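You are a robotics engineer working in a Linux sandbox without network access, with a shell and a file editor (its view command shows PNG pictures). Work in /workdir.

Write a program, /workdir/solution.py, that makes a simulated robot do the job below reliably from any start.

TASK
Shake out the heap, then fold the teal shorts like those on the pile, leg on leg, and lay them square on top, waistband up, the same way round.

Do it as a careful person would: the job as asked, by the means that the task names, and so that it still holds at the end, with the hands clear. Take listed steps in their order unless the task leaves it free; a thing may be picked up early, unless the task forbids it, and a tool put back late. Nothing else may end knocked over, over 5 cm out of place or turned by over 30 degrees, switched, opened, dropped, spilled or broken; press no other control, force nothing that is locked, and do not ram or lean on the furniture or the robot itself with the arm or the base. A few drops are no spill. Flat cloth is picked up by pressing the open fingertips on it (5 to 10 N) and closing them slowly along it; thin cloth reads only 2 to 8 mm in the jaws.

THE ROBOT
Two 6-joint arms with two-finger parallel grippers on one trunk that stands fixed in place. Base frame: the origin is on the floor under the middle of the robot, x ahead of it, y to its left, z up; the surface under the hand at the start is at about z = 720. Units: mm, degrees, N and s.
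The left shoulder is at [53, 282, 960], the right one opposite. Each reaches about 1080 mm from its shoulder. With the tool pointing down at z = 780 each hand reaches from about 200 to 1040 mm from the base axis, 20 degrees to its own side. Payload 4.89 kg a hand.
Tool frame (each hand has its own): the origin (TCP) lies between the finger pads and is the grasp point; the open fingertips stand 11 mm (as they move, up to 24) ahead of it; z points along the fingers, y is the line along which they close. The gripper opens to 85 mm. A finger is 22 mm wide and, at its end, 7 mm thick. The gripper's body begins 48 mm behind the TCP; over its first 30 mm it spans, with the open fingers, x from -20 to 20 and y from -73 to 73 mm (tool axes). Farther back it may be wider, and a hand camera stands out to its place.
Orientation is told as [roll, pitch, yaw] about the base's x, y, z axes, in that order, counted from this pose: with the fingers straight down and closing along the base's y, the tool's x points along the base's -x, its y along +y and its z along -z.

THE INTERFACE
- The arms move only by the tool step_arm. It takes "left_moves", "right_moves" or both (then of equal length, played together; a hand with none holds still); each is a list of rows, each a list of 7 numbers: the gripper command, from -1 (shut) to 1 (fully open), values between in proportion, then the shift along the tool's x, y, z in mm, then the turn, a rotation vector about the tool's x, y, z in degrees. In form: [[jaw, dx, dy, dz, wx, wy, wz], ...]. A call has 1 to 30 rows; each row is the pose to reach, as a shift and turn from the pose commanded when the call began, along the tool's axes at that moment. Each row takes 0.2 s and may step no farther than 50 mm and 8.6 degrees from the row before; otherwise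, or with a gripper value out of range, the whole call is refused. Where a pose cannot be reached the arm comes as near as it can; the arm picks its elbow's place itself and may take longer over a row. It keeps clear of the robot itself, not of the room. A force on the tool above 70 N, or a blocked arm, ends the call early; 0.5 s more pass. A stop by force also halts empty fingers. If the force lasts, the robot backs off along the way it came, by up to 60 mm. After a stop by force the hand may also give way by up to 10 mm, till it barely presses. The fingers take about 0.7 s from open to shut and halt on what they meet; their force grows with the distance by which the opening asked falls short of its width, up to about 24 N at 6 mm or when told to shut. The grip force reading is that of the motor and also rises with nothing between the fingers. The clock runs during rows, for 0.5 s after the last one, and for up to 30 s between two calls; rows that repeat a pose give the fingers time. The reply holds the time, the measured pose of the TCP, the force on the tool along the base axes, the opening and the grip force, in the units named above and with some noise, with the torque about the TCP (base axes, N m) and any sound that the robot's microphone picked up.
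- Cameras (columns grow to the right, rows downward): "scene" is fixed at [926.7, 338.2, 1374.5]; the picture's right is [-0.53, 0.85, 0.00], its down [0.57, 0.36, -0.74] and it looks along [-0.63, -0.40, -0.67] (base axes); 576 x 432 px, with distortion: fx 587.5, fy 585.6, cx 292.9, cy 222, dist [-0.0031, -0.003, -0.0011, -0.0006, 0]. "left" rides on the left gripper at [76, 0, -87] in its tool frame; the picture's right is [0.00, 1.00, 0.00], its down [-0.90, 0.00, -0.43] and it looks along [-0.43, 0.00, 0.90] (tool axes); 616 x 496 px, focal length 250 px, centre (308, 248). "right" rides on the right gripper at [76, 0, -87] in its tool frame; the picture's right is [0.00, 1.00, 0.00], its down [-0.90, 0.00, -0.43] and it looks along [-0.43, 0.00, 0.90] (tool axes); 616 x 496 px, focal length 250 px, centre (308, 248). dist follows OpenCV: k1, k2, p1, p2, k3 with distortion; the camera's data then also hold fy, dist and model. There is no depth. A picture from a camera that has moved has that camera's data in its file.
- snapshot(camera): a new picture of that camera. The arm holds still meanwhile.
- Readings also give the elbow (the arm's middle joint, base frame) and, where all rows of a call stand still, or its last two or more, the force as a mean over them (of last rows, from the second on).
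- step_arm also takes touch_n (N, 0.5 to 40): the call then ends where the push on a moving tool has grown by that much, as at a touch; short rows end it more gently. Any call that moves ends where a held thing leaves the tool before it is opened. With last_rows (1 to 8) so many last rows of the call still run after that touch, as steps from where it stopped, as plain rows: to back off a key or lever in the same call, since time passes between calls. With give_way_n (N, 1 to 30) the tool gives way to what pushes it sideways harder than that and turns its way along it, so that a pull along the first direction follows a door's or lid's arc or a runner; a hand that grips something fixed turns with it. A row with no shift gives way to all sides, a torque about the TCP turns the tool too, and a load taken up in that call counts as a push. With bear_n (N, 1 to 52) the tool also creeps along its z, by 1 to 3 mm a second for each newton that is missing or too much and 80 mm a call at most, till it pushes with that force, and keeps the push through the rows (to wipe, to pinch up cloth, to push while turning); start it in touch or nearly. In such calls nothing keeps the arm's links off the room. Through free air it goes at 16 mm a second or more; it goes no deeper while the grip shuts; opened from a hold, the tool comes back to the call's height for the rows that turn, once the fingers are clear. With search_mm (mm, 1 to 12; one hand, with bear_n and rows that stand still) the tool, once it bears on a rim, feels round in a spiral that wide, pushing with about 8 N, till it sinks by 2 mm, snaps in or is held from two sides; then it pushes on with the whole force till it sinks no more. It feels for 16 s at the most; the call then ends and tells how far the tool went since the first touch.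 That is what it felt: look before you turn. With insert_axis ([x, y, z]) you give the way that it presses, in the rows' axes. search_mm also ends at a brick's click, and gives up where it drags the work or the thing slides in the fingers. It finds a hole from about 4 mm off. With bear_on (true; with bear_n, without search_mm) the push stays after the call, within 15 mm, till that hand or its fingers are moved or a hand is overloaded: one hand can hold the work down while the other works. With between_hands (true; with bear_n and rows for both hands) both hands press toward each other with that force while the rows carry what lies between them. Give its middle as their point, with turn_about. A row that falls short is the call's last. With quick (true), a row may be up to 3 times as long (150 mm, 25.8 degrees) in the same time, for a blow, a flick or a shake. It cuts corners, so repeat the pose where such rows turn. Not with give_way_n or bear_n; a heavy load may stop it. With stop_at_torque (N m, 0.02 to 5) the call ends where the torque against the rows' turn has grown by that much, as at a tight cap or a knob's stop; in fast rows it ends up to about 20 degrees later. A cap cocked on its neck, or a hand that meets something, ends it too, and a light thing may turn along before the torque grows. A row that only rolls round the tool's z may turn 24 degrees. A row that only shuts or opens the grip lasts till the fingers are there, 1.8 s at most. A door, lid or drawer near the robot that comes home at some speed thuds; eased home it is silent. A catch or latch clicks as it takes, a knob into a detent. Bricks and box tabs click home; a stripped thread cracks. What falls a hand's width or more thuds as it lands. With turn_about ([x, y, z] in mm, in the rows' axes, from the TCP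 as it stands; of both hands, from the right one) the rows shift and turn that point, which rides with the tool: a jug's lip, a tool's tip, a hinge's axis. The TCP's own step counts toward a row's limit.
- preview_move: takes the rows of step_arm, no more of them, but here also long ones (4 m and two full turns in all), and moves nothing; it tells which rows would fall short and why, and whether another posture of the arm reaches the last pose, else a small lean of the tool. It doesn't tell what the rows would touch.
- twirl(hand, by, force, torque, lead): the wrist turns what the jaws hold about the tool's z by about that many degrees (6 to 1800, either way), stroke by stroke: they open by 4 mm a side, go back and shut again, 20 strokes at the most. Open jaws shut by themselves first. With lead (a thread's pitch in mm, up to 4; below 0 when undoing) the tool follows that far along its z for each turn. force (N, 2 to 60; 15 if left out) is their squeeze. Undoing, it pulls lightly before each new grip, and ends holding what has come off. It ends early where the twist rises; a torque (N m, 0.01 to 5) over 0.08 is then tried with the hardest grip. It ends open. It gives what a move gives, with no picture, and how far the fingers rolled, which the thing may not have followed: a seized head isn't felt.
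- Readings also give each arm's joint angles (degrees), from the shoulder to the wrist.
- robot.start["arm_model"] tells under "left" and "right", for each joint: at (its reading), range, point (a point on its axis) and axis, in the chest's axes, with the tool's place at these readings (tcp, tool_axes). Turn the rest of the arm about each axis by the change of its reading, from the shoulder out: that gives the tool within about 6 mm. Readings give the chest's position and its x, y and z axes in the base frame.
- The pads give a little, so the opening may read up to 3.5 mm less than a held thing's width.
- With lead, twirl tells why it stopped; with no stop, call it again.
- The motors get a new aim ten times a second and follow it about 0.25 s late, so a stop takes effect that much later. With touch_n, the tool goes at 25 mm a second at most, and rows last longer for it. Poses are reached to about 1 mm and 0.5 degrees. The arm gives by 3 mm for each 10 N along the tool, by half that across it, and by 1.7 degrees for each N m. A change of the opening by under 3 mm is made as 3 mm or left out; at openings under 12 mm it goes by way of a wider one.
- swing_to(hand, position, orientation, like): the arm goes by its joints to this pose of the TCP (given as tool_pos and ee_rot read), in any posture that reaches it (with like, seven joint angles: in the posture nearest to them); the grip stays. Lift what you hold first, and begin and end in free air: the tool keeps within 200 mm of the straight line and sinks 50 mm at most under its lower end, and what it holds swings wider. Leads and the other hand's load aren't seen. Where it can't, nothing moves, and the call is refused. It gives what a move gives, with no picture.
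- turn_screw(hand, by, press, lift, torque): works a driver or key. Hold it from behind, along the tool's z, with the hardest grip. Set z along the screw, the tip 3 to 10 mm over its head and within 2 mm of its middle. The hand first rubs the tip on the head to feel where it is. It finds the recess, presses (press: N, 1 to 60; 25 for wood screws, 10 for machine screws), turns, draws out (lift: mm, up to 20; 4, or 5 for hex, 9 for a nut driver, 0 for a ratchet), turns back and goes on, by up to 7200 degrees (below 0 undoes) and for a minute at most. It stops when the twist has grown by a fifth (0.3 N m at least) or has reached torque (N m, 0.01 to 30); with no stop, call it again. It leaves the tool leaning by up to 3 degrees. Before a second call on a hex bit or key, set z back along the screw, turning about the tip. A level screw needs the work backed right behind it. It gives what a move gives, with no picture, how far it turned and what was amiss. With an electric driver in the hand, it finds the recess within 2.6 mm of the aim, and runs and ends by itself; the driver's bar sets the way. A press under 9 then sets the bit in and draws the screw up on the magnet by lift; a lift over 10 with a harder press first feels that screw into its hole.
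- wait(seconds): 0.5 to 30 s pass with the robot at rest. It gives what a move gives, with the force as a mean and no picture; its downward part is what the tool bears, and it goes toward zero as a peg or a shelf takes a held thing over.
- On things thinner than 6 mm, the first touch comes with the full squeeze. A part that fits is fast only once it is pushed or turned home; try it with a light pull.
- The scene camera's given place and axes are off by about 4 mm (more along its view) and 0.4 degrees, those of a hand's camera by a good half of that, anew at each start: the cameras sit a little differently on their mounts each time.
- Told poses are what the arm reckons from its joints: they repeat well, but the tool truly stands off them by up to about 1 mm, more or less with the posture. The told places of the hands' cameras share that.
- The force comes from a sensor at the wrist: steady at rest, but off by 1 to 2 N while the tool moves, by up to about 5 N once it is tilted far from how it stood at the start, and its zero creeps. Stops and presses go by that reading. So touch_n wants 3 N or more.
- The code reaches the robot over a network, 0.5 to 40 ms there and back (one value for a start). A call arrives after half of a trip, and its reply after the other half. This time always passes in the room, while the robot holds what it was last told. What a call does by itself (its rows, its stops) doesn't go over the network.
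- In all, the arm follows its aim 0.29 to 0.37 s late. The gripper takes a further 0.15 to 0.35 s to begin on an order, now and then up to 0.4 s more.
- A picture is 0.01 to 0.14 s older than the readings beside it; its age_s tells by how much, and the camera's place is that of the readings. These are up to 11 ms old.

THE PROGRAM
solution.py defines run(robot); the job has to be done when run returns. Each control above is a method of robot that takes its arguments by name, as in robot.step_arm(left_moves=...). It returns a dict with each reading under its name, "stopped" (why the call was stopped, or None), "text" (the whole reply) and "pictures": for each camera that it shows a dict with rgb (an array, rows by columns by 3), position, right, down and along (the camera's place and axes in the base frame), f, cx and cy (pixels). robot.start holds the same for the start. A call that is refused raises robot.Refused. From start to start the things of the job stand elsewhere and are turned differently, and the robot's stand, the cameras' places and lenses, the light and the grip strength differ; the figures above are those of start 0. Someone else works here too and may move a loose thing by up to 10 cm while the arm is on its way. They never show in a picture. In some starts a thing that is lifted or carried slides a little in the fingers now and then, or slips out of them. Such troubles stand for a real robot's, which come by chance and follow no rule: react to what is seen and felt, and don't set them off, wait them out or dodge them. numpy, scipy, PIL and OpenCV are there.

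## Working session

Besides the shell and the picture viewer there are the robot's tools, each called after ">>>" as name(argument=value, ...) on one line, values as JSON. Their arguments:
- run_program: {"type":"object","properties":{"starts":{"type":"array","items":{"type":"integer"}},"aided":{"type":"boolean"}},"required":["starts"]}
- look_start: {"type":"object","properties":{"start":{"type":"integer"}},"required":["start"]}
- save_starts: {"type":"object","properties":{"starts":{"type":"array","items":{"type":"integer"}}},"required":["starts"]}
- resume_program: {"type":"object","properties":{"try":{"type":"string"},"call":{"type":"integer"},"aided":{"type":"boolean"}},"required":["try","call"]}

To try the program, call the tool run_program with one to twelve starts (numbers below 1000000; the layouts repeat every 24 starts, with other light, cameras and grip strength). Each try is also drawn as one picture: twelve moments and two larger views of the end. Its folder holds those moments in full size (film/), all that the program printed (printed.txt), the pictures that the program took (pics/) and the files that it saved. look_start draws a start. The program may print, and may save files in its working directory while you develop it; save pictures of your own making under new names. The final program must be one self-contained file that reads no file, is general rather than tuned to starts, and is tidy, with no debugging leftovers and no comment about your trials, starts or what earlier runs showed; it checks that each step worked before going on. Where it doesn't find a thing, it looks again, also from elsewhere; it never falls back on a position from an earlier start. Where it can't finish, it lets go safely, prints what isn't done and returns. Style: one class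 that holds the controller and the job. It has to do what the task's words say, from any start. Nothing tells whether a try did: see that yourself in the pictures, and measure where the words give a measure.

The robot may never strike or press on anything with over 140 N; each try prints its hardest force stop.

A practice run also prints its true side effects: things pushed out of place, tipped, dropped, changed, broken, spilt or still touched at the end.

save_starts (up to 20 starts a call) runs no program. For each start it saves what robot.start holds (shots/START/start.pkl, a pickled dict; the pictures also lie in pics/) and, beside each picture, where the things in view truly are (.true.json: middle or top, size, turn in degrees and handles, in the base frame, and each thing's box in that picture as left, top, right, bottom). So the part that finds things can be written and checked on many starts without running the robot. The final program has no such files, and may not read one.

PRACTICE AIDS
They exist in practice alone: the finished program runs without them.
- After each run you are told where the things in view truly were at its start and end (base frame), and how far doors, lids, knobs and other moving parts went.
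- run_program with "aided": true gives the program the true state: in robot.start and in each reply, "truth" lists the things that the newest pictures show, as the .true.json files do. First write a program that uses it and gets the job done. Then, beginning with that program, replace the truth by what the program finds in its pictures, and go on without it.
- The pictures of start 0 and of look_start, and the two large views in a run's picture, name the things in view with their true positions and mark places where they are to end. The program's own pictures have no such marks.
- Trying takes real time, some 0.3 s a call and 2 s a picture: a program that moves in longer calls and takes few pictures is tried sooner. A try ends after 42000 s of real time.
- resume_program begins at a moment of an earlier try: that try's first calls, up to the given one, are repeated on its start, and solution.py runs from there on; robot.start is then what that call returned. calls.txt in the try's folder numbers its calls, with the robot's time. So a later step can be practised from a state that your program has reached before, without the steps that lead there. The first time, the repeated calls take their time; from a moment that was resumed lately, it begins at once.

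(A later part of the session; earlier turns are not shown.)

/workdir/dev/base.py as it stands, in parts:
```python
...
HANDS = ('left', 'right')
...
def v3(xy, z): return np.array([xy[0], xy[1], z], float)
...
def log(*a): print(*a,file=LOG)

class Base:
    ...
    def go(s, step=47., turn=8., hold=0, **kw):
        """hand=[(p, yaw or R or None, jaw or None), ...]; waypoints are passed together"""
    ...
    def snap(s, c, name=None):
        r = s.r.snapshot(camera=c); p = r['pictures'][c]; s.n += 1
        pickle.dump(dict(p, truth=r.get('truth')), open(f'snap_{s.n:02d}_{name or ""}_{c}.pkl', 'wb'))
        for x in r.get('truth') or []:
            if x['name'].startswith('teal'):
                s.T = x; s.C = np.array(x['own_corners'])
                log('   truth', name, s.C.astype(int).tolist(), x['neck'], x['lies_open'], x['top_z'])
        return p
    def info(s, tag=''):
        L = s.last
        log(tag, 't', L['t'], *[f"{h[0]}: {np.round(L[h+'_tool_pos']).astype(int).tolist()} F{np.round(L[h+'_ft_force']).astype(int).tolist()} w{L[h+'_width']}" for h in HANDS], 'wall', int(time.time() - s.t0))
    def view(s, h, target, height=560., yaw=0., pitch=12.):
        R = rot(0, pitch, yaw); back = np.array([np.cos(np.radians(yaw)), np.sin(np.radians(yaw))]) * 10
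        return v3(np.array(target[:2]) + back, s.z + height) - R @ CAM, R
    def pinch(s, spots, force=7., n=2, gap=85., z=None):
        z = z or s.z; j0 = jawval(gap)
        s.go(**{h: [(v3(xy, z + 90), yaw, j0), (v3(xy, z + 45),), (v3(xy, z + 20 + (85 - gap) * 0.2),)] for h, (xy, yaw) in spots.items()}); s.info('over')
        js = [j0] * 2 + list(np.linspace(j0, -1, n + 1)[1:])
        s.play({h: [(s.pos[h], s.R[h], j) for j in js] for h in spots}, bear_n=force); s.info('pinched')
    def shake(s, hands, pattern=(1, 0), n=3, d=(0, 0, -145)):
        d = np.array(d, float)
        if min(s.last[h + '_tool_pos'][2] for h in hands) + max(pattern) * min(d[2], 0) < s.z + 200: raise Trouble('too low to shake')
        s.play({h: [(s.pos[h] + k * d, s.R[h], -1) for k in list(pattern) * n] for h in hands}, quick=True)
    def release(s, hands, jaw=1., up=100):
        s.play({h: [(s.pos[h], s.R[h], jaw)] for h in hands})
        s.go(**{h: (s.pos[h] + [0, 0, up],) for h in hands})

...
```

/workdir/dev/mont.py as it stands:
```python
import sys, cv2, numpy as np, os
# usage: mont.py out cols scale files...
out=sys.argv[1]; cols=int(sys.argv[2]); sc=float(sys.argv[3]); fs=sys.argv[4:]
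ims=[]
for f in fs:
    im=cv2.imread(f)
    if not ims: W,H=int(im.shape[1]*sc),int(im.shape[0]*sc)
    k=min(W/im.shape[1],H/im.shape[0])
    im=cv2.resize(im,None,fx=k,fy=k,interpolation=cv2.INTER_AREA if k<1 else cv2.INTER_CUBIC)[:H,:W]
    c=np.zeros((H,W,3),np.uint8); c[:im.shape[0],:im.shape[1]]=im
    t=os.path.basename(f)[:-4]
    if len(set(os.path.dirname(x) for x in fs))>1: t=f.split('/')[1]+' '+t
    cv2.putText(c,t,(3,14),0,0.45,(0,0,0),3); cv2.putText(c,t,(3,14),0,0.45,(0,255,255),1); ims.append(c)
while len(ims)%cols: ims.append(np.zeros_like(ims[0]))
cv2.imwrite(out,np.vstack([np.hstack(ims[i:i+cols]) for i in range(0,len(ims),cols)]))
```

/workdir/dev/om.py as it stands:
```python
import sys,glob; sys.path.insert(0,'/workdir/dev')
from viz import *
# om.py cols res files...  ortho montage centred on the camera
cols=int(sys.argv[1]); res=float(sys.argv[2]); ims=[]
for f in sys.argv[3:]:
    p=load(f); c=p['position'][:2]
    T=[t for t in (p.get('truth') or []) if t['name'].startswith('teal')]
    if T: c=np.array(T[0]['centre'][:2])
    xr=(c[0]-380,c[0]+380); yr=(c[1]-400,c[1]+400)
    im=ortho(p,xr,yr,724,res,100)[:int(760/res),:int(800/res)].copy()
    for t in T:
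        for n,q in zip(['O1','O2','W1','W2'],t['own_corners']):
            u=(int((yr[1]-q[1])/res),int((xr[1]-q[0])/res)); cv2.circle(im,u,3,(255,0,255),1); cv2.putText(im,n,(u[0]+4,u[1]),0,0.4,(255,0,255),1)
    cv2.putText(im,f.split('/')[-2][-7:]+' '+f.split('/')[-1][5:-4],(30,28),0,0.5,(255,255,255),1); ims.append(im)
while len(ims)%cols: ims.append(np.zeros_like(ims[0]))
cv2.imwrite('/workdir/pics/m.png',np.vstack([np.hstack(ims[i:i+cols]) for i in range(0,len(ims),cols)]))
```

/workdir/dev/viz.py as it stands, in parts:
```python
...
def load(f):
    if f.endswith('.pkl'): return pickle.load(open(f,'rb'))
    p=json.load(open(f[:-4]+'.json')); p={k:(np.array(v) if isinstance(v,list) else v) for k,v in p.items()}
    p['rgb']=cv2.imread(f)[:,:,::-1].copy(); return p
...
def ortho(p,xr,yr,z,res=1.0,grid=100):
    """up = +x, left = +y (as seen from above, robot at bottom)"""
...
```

View /workdir/pics/m.png

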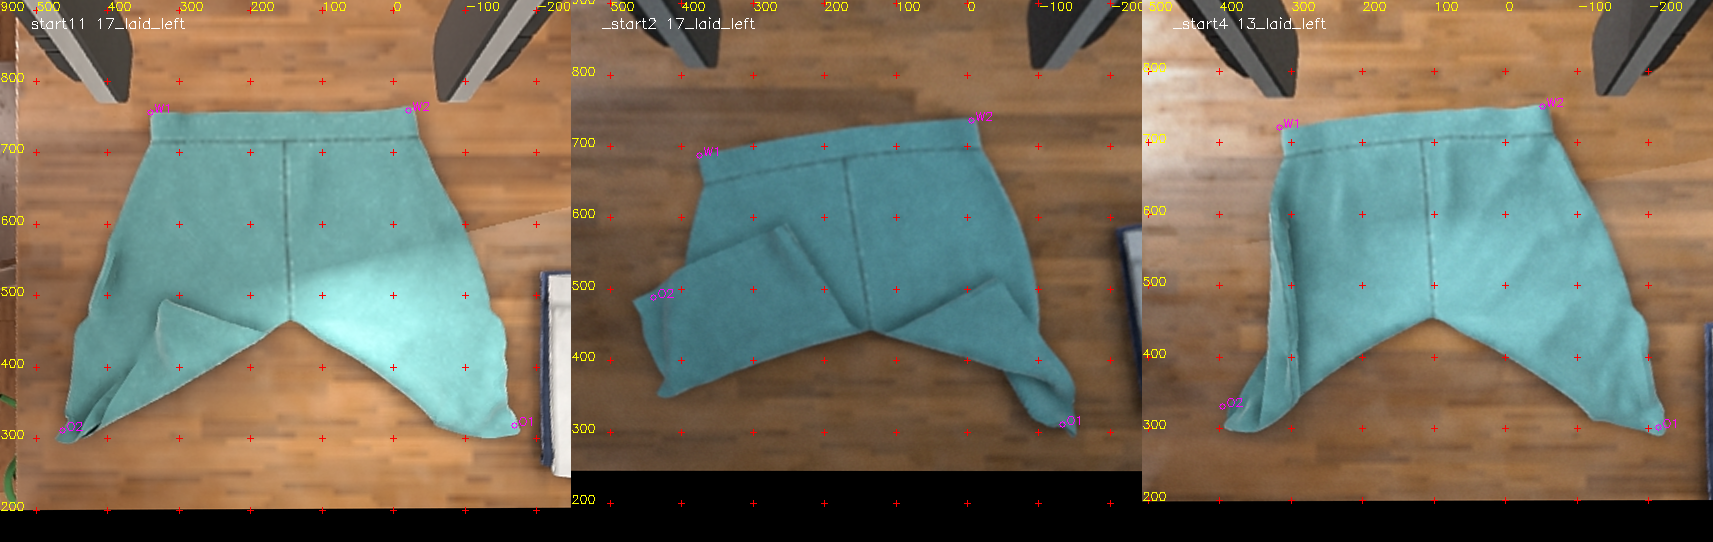

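View /workdir/pics/m2.png

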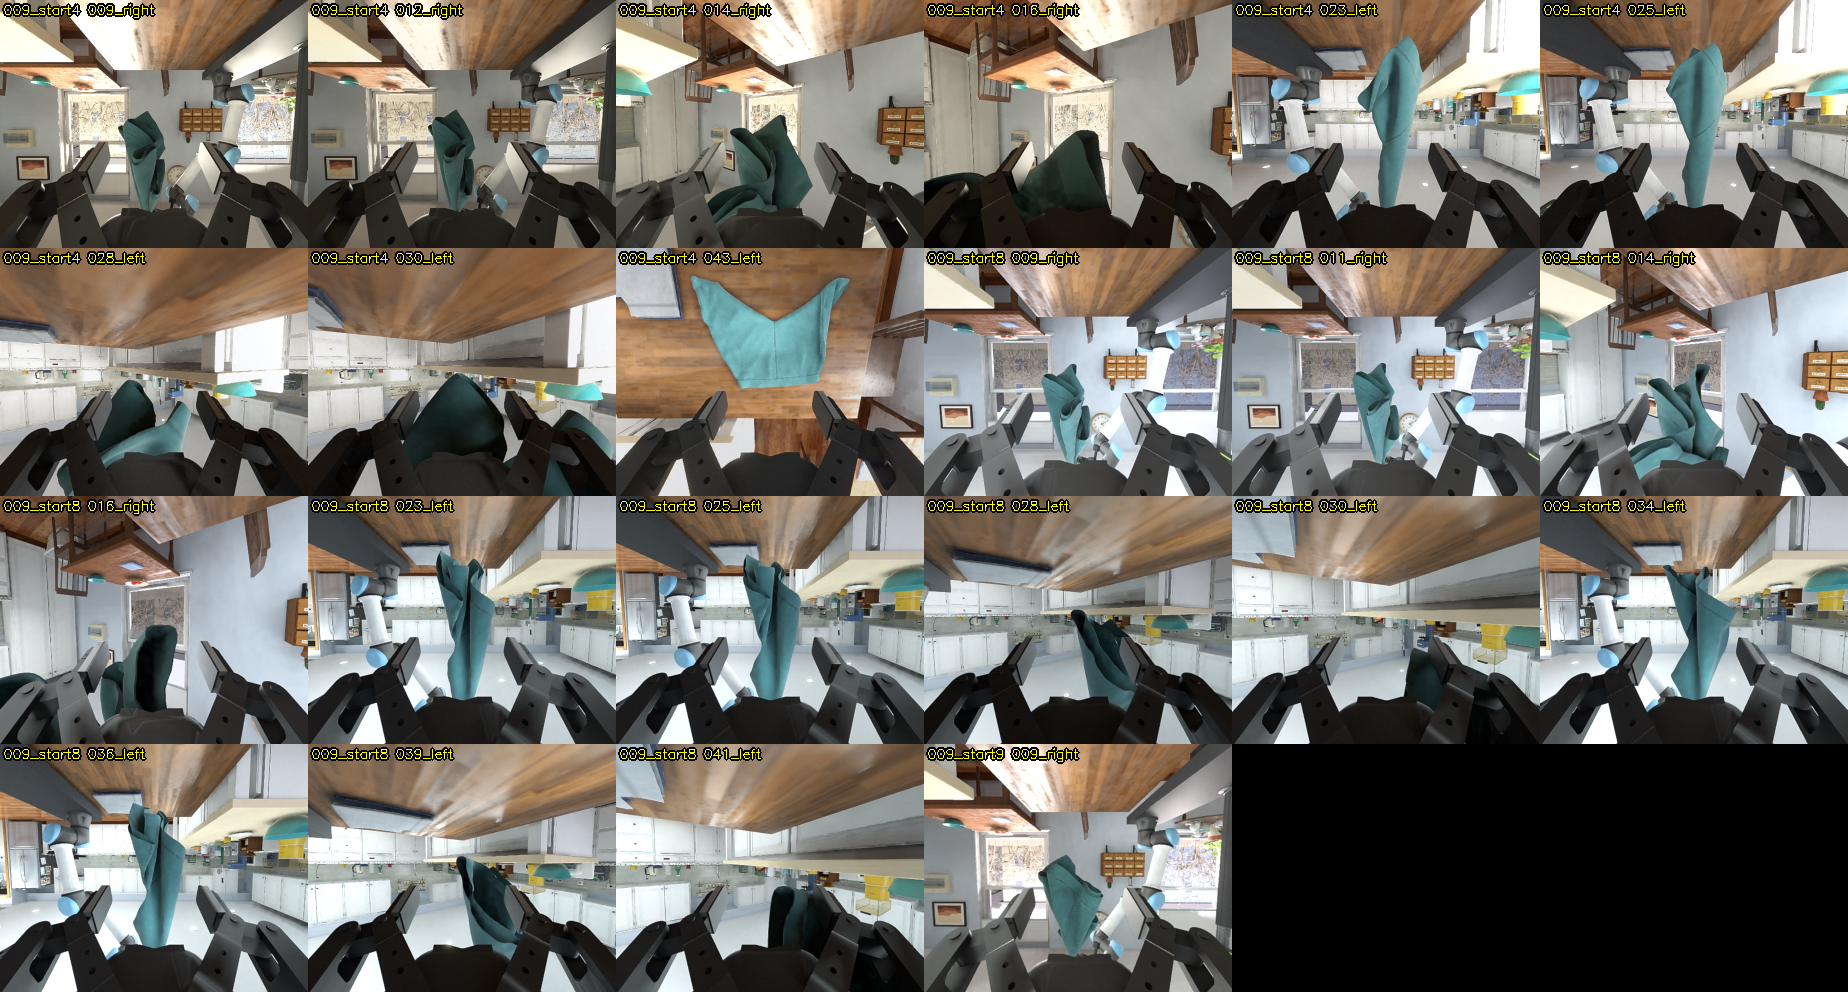

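```bash
cd /workdir; tail -4 runs/009_start11/calls.txt; cat > dev/common.py <<'E'
SIDE = {'left': 1, 'right': -1}; OTHER = {'left': 'right', 'right': 'left'}
def run(robot):
    try: job(robot)
    except Trouble as e: print('TROUBLE', e); log('TROUBLE', e)
E
cat > dev/e7.py <<'E'
def job(robot):
    b = Base(robot); b.snap('left', 'a')
    W = {'left': b.C[2, :2], 'right': b.C[3, :2]}; yc = 170
    b.pinch({'left': (W['left'] + [-5, -25], -90.), 'right': (W['right'] + [-22, 25], 90.)}, gap=55., n=1)
    b.snap('left', 'pinch'); b.snap('right', 'pinch')
    at = lambda x, z: {k: (np.array([x, yc + SIDE[k] * 154, z]), -SIDE[k] * 90.) for k in HANDS}
    b.go(**{k: [at(750, 900)[k], at(700, 1300)[k]] for k in HANDS}); b.info('up'); b.snap('left', 'up'); b.snap('right', 'up')
    b.shake(HANDS, (1, 0), 3); b.snap('scene', 'hang')
    path = [at(900, 1220), at(420, 800), at(345, 765)]
    b.go(**{k: [w[k] for w in path] for k in HANDS}); b.info('laid'); b.snap('left', 'laid')
    b.release(HANDS)
    b.go(left=b.view('left', [540, yc]), right=(np.array([450, yc - 480, 1100.]), 0.)); b.snap('left', 'flat'); b.info('end')
E
cat dev/base.py dev/common.py dev/e7.py > solution.py
```

```text
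40 73.8 s step_arm
41 75.3 s step_arm
42 78.5 s step_arm
43 78.5 s snapshot
```

>>> resume_program(try="009_start11", call=42, aided=true)

```text
start 11: the program ran to its end; ended at 104 s after 16 calls; force stops 0; side effects: none; picture: runs/010_start11/film.png
truly, at the start (base frame, mm): teal shorts middle [621.0, -25.0, 752.0], its own corners (two of the hem, then the upper outer ends) [[630.0, 23.0, 721.0], [519.0, 11.0, 721.0], [505.0, -104.0, 725.0], [644.0, -123.0, 723.0]], the middle of its top edge [543.0, -53.0, 721.0], 18% lying open; folded grey shorts middle [393.0, -359.0, 744.0], turned -90.0 degrees; folded blue shorts middle [382.0, -365.0, 728.0], turned -91.0 degrees
truly, at the end (base frame, mm): teal shorts middle [547.0, 147.0, 725.0], its own corners (two of the hem, then the upper outer ends) [[761.0, -88.0, 734.0], [818.0, 409.0, 732.0], [340.0, 360.0, 733.0], [306.0, -7.0, 743.0]], the middle of its top edge [312.0, 171.0, 722.0], 88% lying open; folded grey shorts middle [393.0, -359.0, 744.0], turned -90.0 degrees; folded blue shorts middle [382.0, -365.0, 728.0], turned -91.0 degrees
```

```bash
cd /workdir; d=$(ls -d runs/* | tail -1); echo $d; cat $d/log.txt; tail -3 $d/calls.txt; python3 dev/om.py 1 1.0 $d/snap*flat*; cp pics/m.png pics/a.png; python3 dev/mont.py pics/b.png 3 0.55 $(ls $d/pics/*.png | tail -7 | head -6); python3 -c "
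import cv2,numpy as np
a=cv2.imread('pics/a.png');b=cv2.imread('pics/b.png');b=np.vstack([b,np.zeros((a.shape[0]-b.shape[0],b.shape[1],3),np.uint8)]);cv2.imwrite('pics/m.png',np.hstack([a,b]))"
```

```text
runs/010_start11
   truth a [[318, -169, 728], [311, 463, 742], [756, 340, 730], [760, -21, 735]] [759.0, 158.0, 724.0] 0.79 760.0
over t 82.0 l: [752, 314, 746] F[0, 1, 1] w55.2 r: [737, 5, 745] F[0, 0, 0] w55.2 wall 5
pinched t 86.5 l: [752, 315, 750] F[-1, 0, 7] w2.4 r: [737, 5, 746] F[-2, 1, 7] w3.9 wall 35
   truth pinch [[328, -159, 730], [315, 450, 743], [761, 336, 738], [747, -11, 739]] [774.0, 154.0, 724.0] 0.78 759.0
   truth pinch [[328, -159, 730], [315, 450, 743], [761, 336, 738], [747, -11, 739]] [774.0, 154.0, 724.0] 0.78 759.0
up t 89.9 l: [699, 322, 1297] F[0, 0, -1] w2.1 r: [700, 20, 1296] F[1, 0, -2] w3.9 wall 59
   truth up [[720, -39, 833], [690, 413, 800], [707, 337, 1281], [713, 6, 1289]] [746.0, 165.0, 1250.0] 0.14 1301.0
   truth up [[719, -38, 833], [686, 413, 800], [707, 337, 1282], [712, 6, 1290]] [746.0, 165.0, 1250.0] 0.14 1301.0
   truth hang [[716, -55, 835], [675, 411, 800], [708, 338, 1282], [713, 6, 1291]] [745.0, 165.0, 1250.0] 0.14 1302.0
laid t 97.7 l: [344, 324, 762] F[1, 0, 0] w2.1 r: [346, 15, 762] F[1, 0, 0] w3.9 wall 110
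   truth laid [[761, -87, 734], [818, 409, 732], [353, 344, 755], [357, 0, 755]] [323.0, 163.0, 739.0] 0.84 769.0
   truth flat [[761, -88, 734], [818, 409, 732], [340, 360, 733], [306, -7, 743]] [312.0, 171.0, 722.0] 0.88 753.0
end t 104.1 l: [605, 168, 1175] F[0, 0, -1] w85.2 r: [449, -308, 1099] F[-1, 1, 0] w85.2 wall 130
56 101.0 s step_arm
57 104.1 s step_arm
58 104.1 s snapshot
```

View /workdir/pics/m.png

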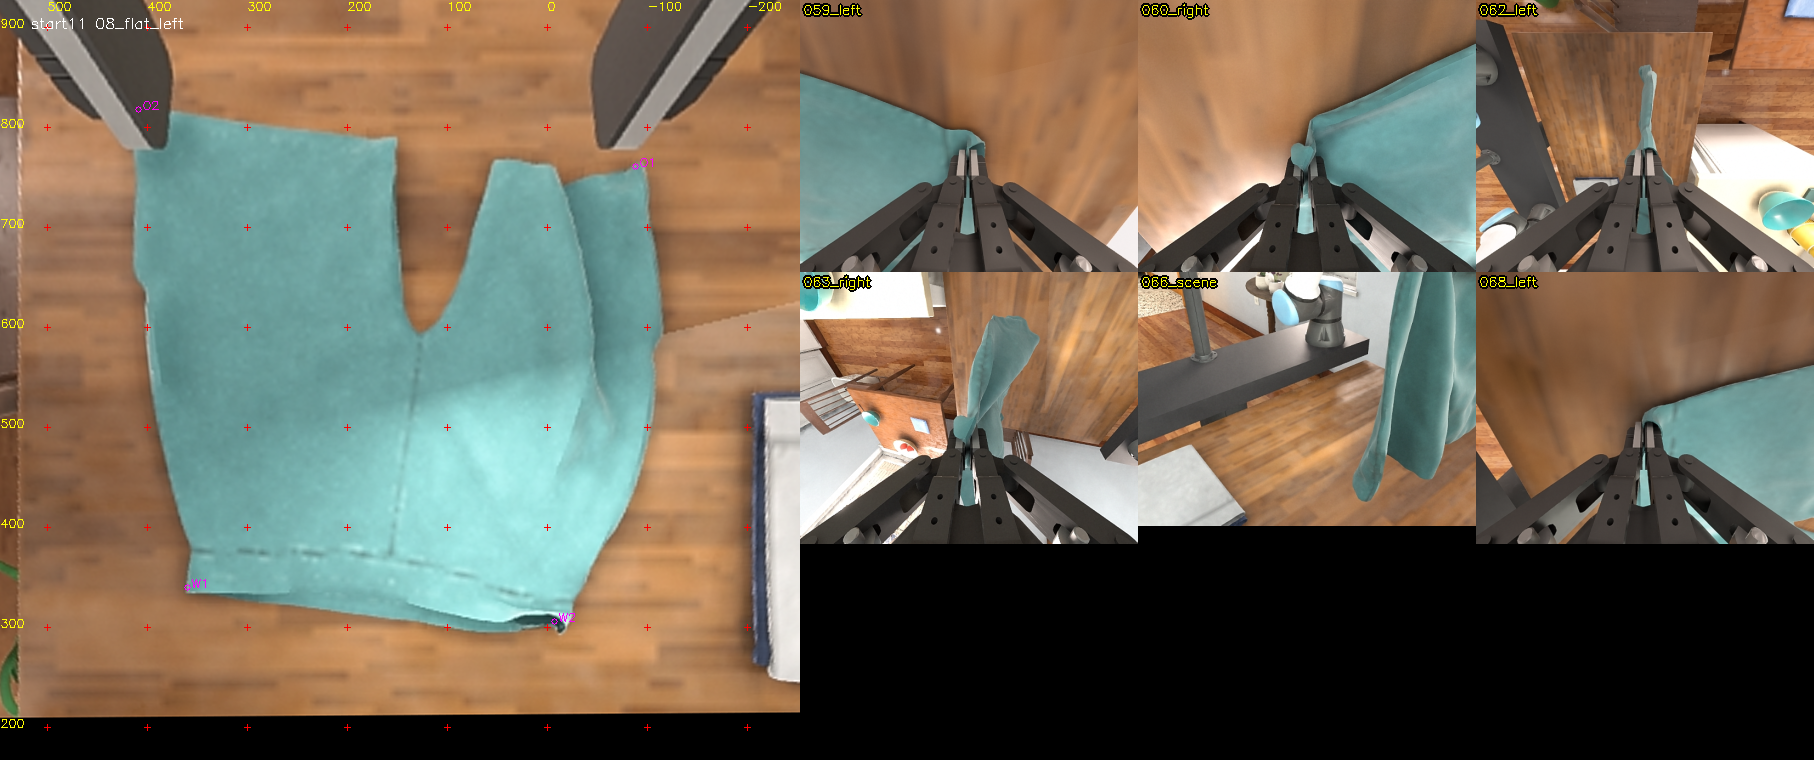

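```bash
cd /workdir; python3 -c "
import sys; sys.path.insert(0,'dev')
from viz import *
ims=[]
for f,z in [('runs/004_start0/pics/003_right.png',748),('runs/004_start0/pics/007_right.png',748),('runs/004_start0/pics/006_left.png',748),('runs/004_start0/pics/000_scene.png',748)]:
    p=load('shots/0/pics/000_scene.png' if 'scene' in f else f)
    im=ortho(p,(210,590),(-440,-50),z,0.82,50)
    a=np.radians(-74); u=np.array([np.cos(a),np.sin(a)]); n=np.array([-u[1],u[0]])
    box=[np.array([417,-249])+i*158.5*u+j*139*n for i,j in [(1,1),(1,-1),(-1,-1),(-1,1)]]
    cv2.polylines(im,[np.array([[(-50-q[1])/.82,(590-q[0])/.82] for q in box]).astype(np.int32)],True,(255,0,255),1)
    ims.append(im)
cv2.imwrite('pics/m.png',np.hstack(ims))
"
```

```text
(no output)
```

View /workdir/pics/m.png

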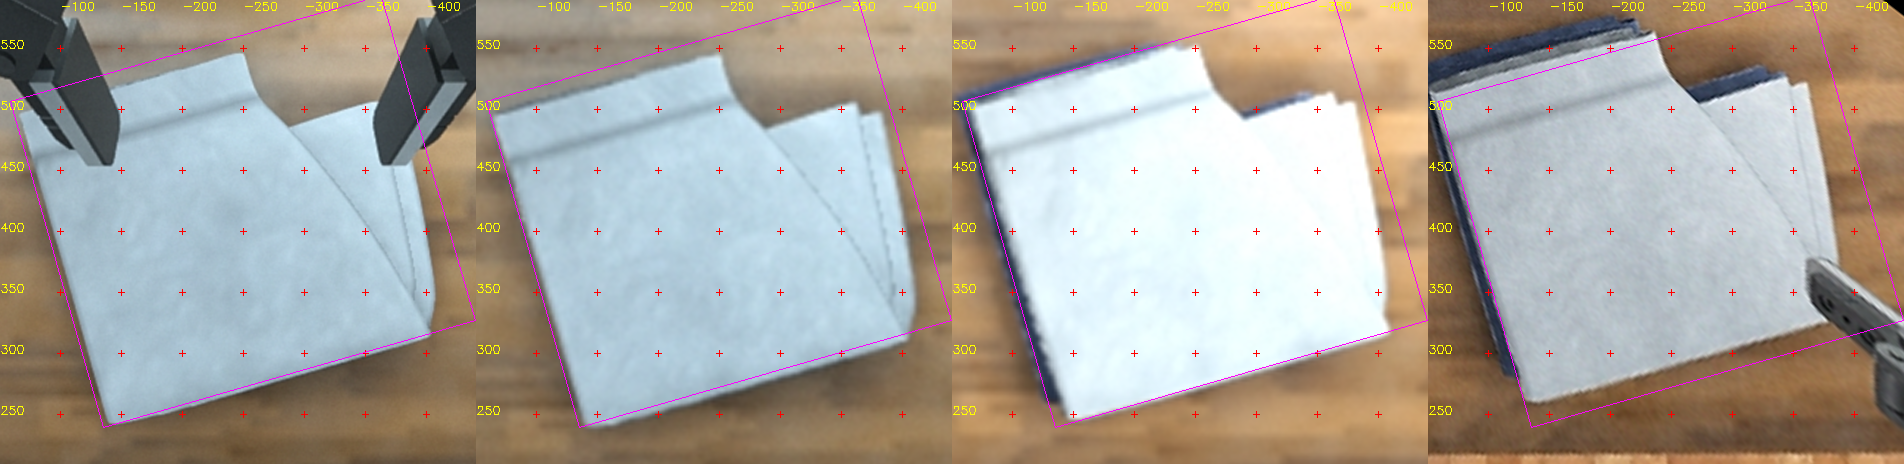

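```bash
cd /workdir; cat > dev/show.sh <<'E'
#!/bin/bash
# show.sh 'ortho glob' res  'raw glob' : newest run
cd /workdir; d=${D:-$(ls -d runs/* | tail -1)}; echo $d; grep -v truth $d/log.txt | tail -${N:-14}; grep truth $d/log.txt | tail -${NT:-2}; tail -1 $d/calls.txt
python3 - "$d" "$@" <<'P'
import sys,glob,os,subprocess; sys.path.insert(0,'dev')
from viz import *
d=sys.argv[1]; fs=sorted(sum([glob.glob(f'{d}/snap_*{k}*') for k in sys.argv[2].split(',')],[]))
subprocess.run(['python3','dev/om.py',str(len(fs)),sys.argv[3]]+fs); a=cv2.imread('pics/m.png')
if len(sys.argv)>4:
    fs=sorted(sum([glob.glob(f'{d}/snap_*{k}*') for k in sys.argv[4].split(',')],[])); h=a.shape[0]//2; ims=[]
    for f in fs:
        im=load(f)['rgb'][:,:,::-1]; im=cv2.resize(im,(int(h*1.24),h),interpolation=cv2.INTER_AREA); cv2.putText(im,os.path.basename(f)[5:-4],(3,14),0,.45,(0,255,255),1); ims.append(im)
    if len(ims)%2: ims.append(ims[0]*0)
    k=len(ims)//2; a=np.hstack([a[:2*h],np.vstack([np.hstack(ims[:k]),np.hstack(ims[k:])])])
cv2.imwrite('pics/m.png',a)
P
E
chmod +x dev/show.sh; cat > dev/e8.py <<'E'
def arc(a, c, z0, lift, n=9):
    t = np.linspace(0, np.pi, n + 1)[1:]
    return [v3(a + (c - a) * (1 - np.cos(k)) / 2, z0 + lift * np.sin(k)) for k in t]
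def job(robot):
    b = Base(robot)
    u = np.array([0.126, 0.992]); n = np.array([0.992, -0.126])
    A = {'right': np.array([325, -24.]), 'left': np.array([733, -102.])}
    B = {'right': np.array([360, 358.]), 'left': np.array([795, 412.])}
    b.pinch({k: (A[k] + 8 * u, -7.) for k in HANDS}, gap=55., n=1)
    b.snap('left', 'pinch'); b.snap('right', 'pinch')
    P = {k: arc(A[k] + 8 * u, B[k] - 22 * u, 762, 0.27 * np.linalg.norm(A[k] - B[k])) for k in HANDS}
    b.go(**{k: [(p,) for p in P[k][:5]] for k in HANDS}); b.snap('scene', 'mid'); b.snap('left', 'mid')
    b.go(**{k: [(p,) for p in P[k][5:]] for k in HANDS}); b.info('over'); b.snap('left', 'end'); b.snap('right', 'end')
    b.release(HANDS)
    b.go(right=(np.array([450, -300, 1100.]), 0.), left=(np.array([700, 450, 1100.]), 0.)); b.go(left=b.view('left', [560, 250], 500)); b.snap('left', 'flat'); b.info('end')
E
cat dev/base.py dev/common.py dev/e8.py > solution.py
```

```text
(no output)
```

>>> resume_program(try="010_start11", call=57, aided=true)

```text
start 11: the program ran to its end; ended at 124 s after 15 calls; force stops 0; side effects: none; picture: runs/011_start11/film.png
truly, at the start (base frame, mm): teal shorts middle [621.0, -25.0, 752.0], its own corners (two of the hem, then the upper outer ends) [[630.0, 23.0, 721.0], [519.0, 11.0, 721.0], [505.0, -104.0, 725.0], [644.0, -123.0, 723.0]], the middle of its top edge [543.0, -53.0, 721.0], 18% lying open; folded grey shorts middle [393.0, -359.0, 744.0], turned -90.0 degrees; folded blue shorts middle [382.0, -365.0, 728.0], turned -91.0 degrees
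truly, at the end (base frame, mm): teal shorts middle [558.0, 274.0, 727.0], its own corners (two of the hem, then the upper outer ends) [[812.0, 405.0, 738.0], [815.0, 413.0, 728.0], [331.0, 353.0, 729.0], [335.0, 345.0, 735.0]], the middle of its top edge [308.0, 172.0, 735.0], 48% lying open; folded grey shorts middle [393.0, -359.0, 744.0], turned -90.0 degrees; folded blue shorts middle [382.0, -365.0, 728.0], turned -91.0 degrees
```

```bash
cd /workdir; dev/show.sh flat 1.2 pinch,mid,end
```

```text
runs/011_start11
over t 107.3 l: [734, -96, 747] F[0, 0, 0] w55.2 r: [324, -17, 746] F[-1, 0, 1] w55.2 wall 6
pinched t 110.4 l: [734, -96, 745] F[0, 0, 8] w2.4 r: [326, -16, 748] F[2, 2, 6] w3.3 wall 29
over t 115.5 l: [792, 391, 758] F[-2, 0, 0] w2.4 r: [357, 335, 758] F[2, 0, 1] w3.3 wall 77
end t 124.1 l: [627, 250, 1116] F[0, 1, 0] w85.2 r: [451, -300, 1097] F[0, 1, 0] w85.2 wall 98
   truth end [[817, 384, 748], [814, 412, 729], [331, 353, 727], [343, 337, 755]] [310.0, 182.0, 739.0] 0.47 755.0
   truth flat [[812, 405, 738], [815, 413, 728], [331, 353, 729], [335, 345, 735]] [308.0, 172.0, 735.0] 0.48 754.0
72 124.1 s snapshot
```

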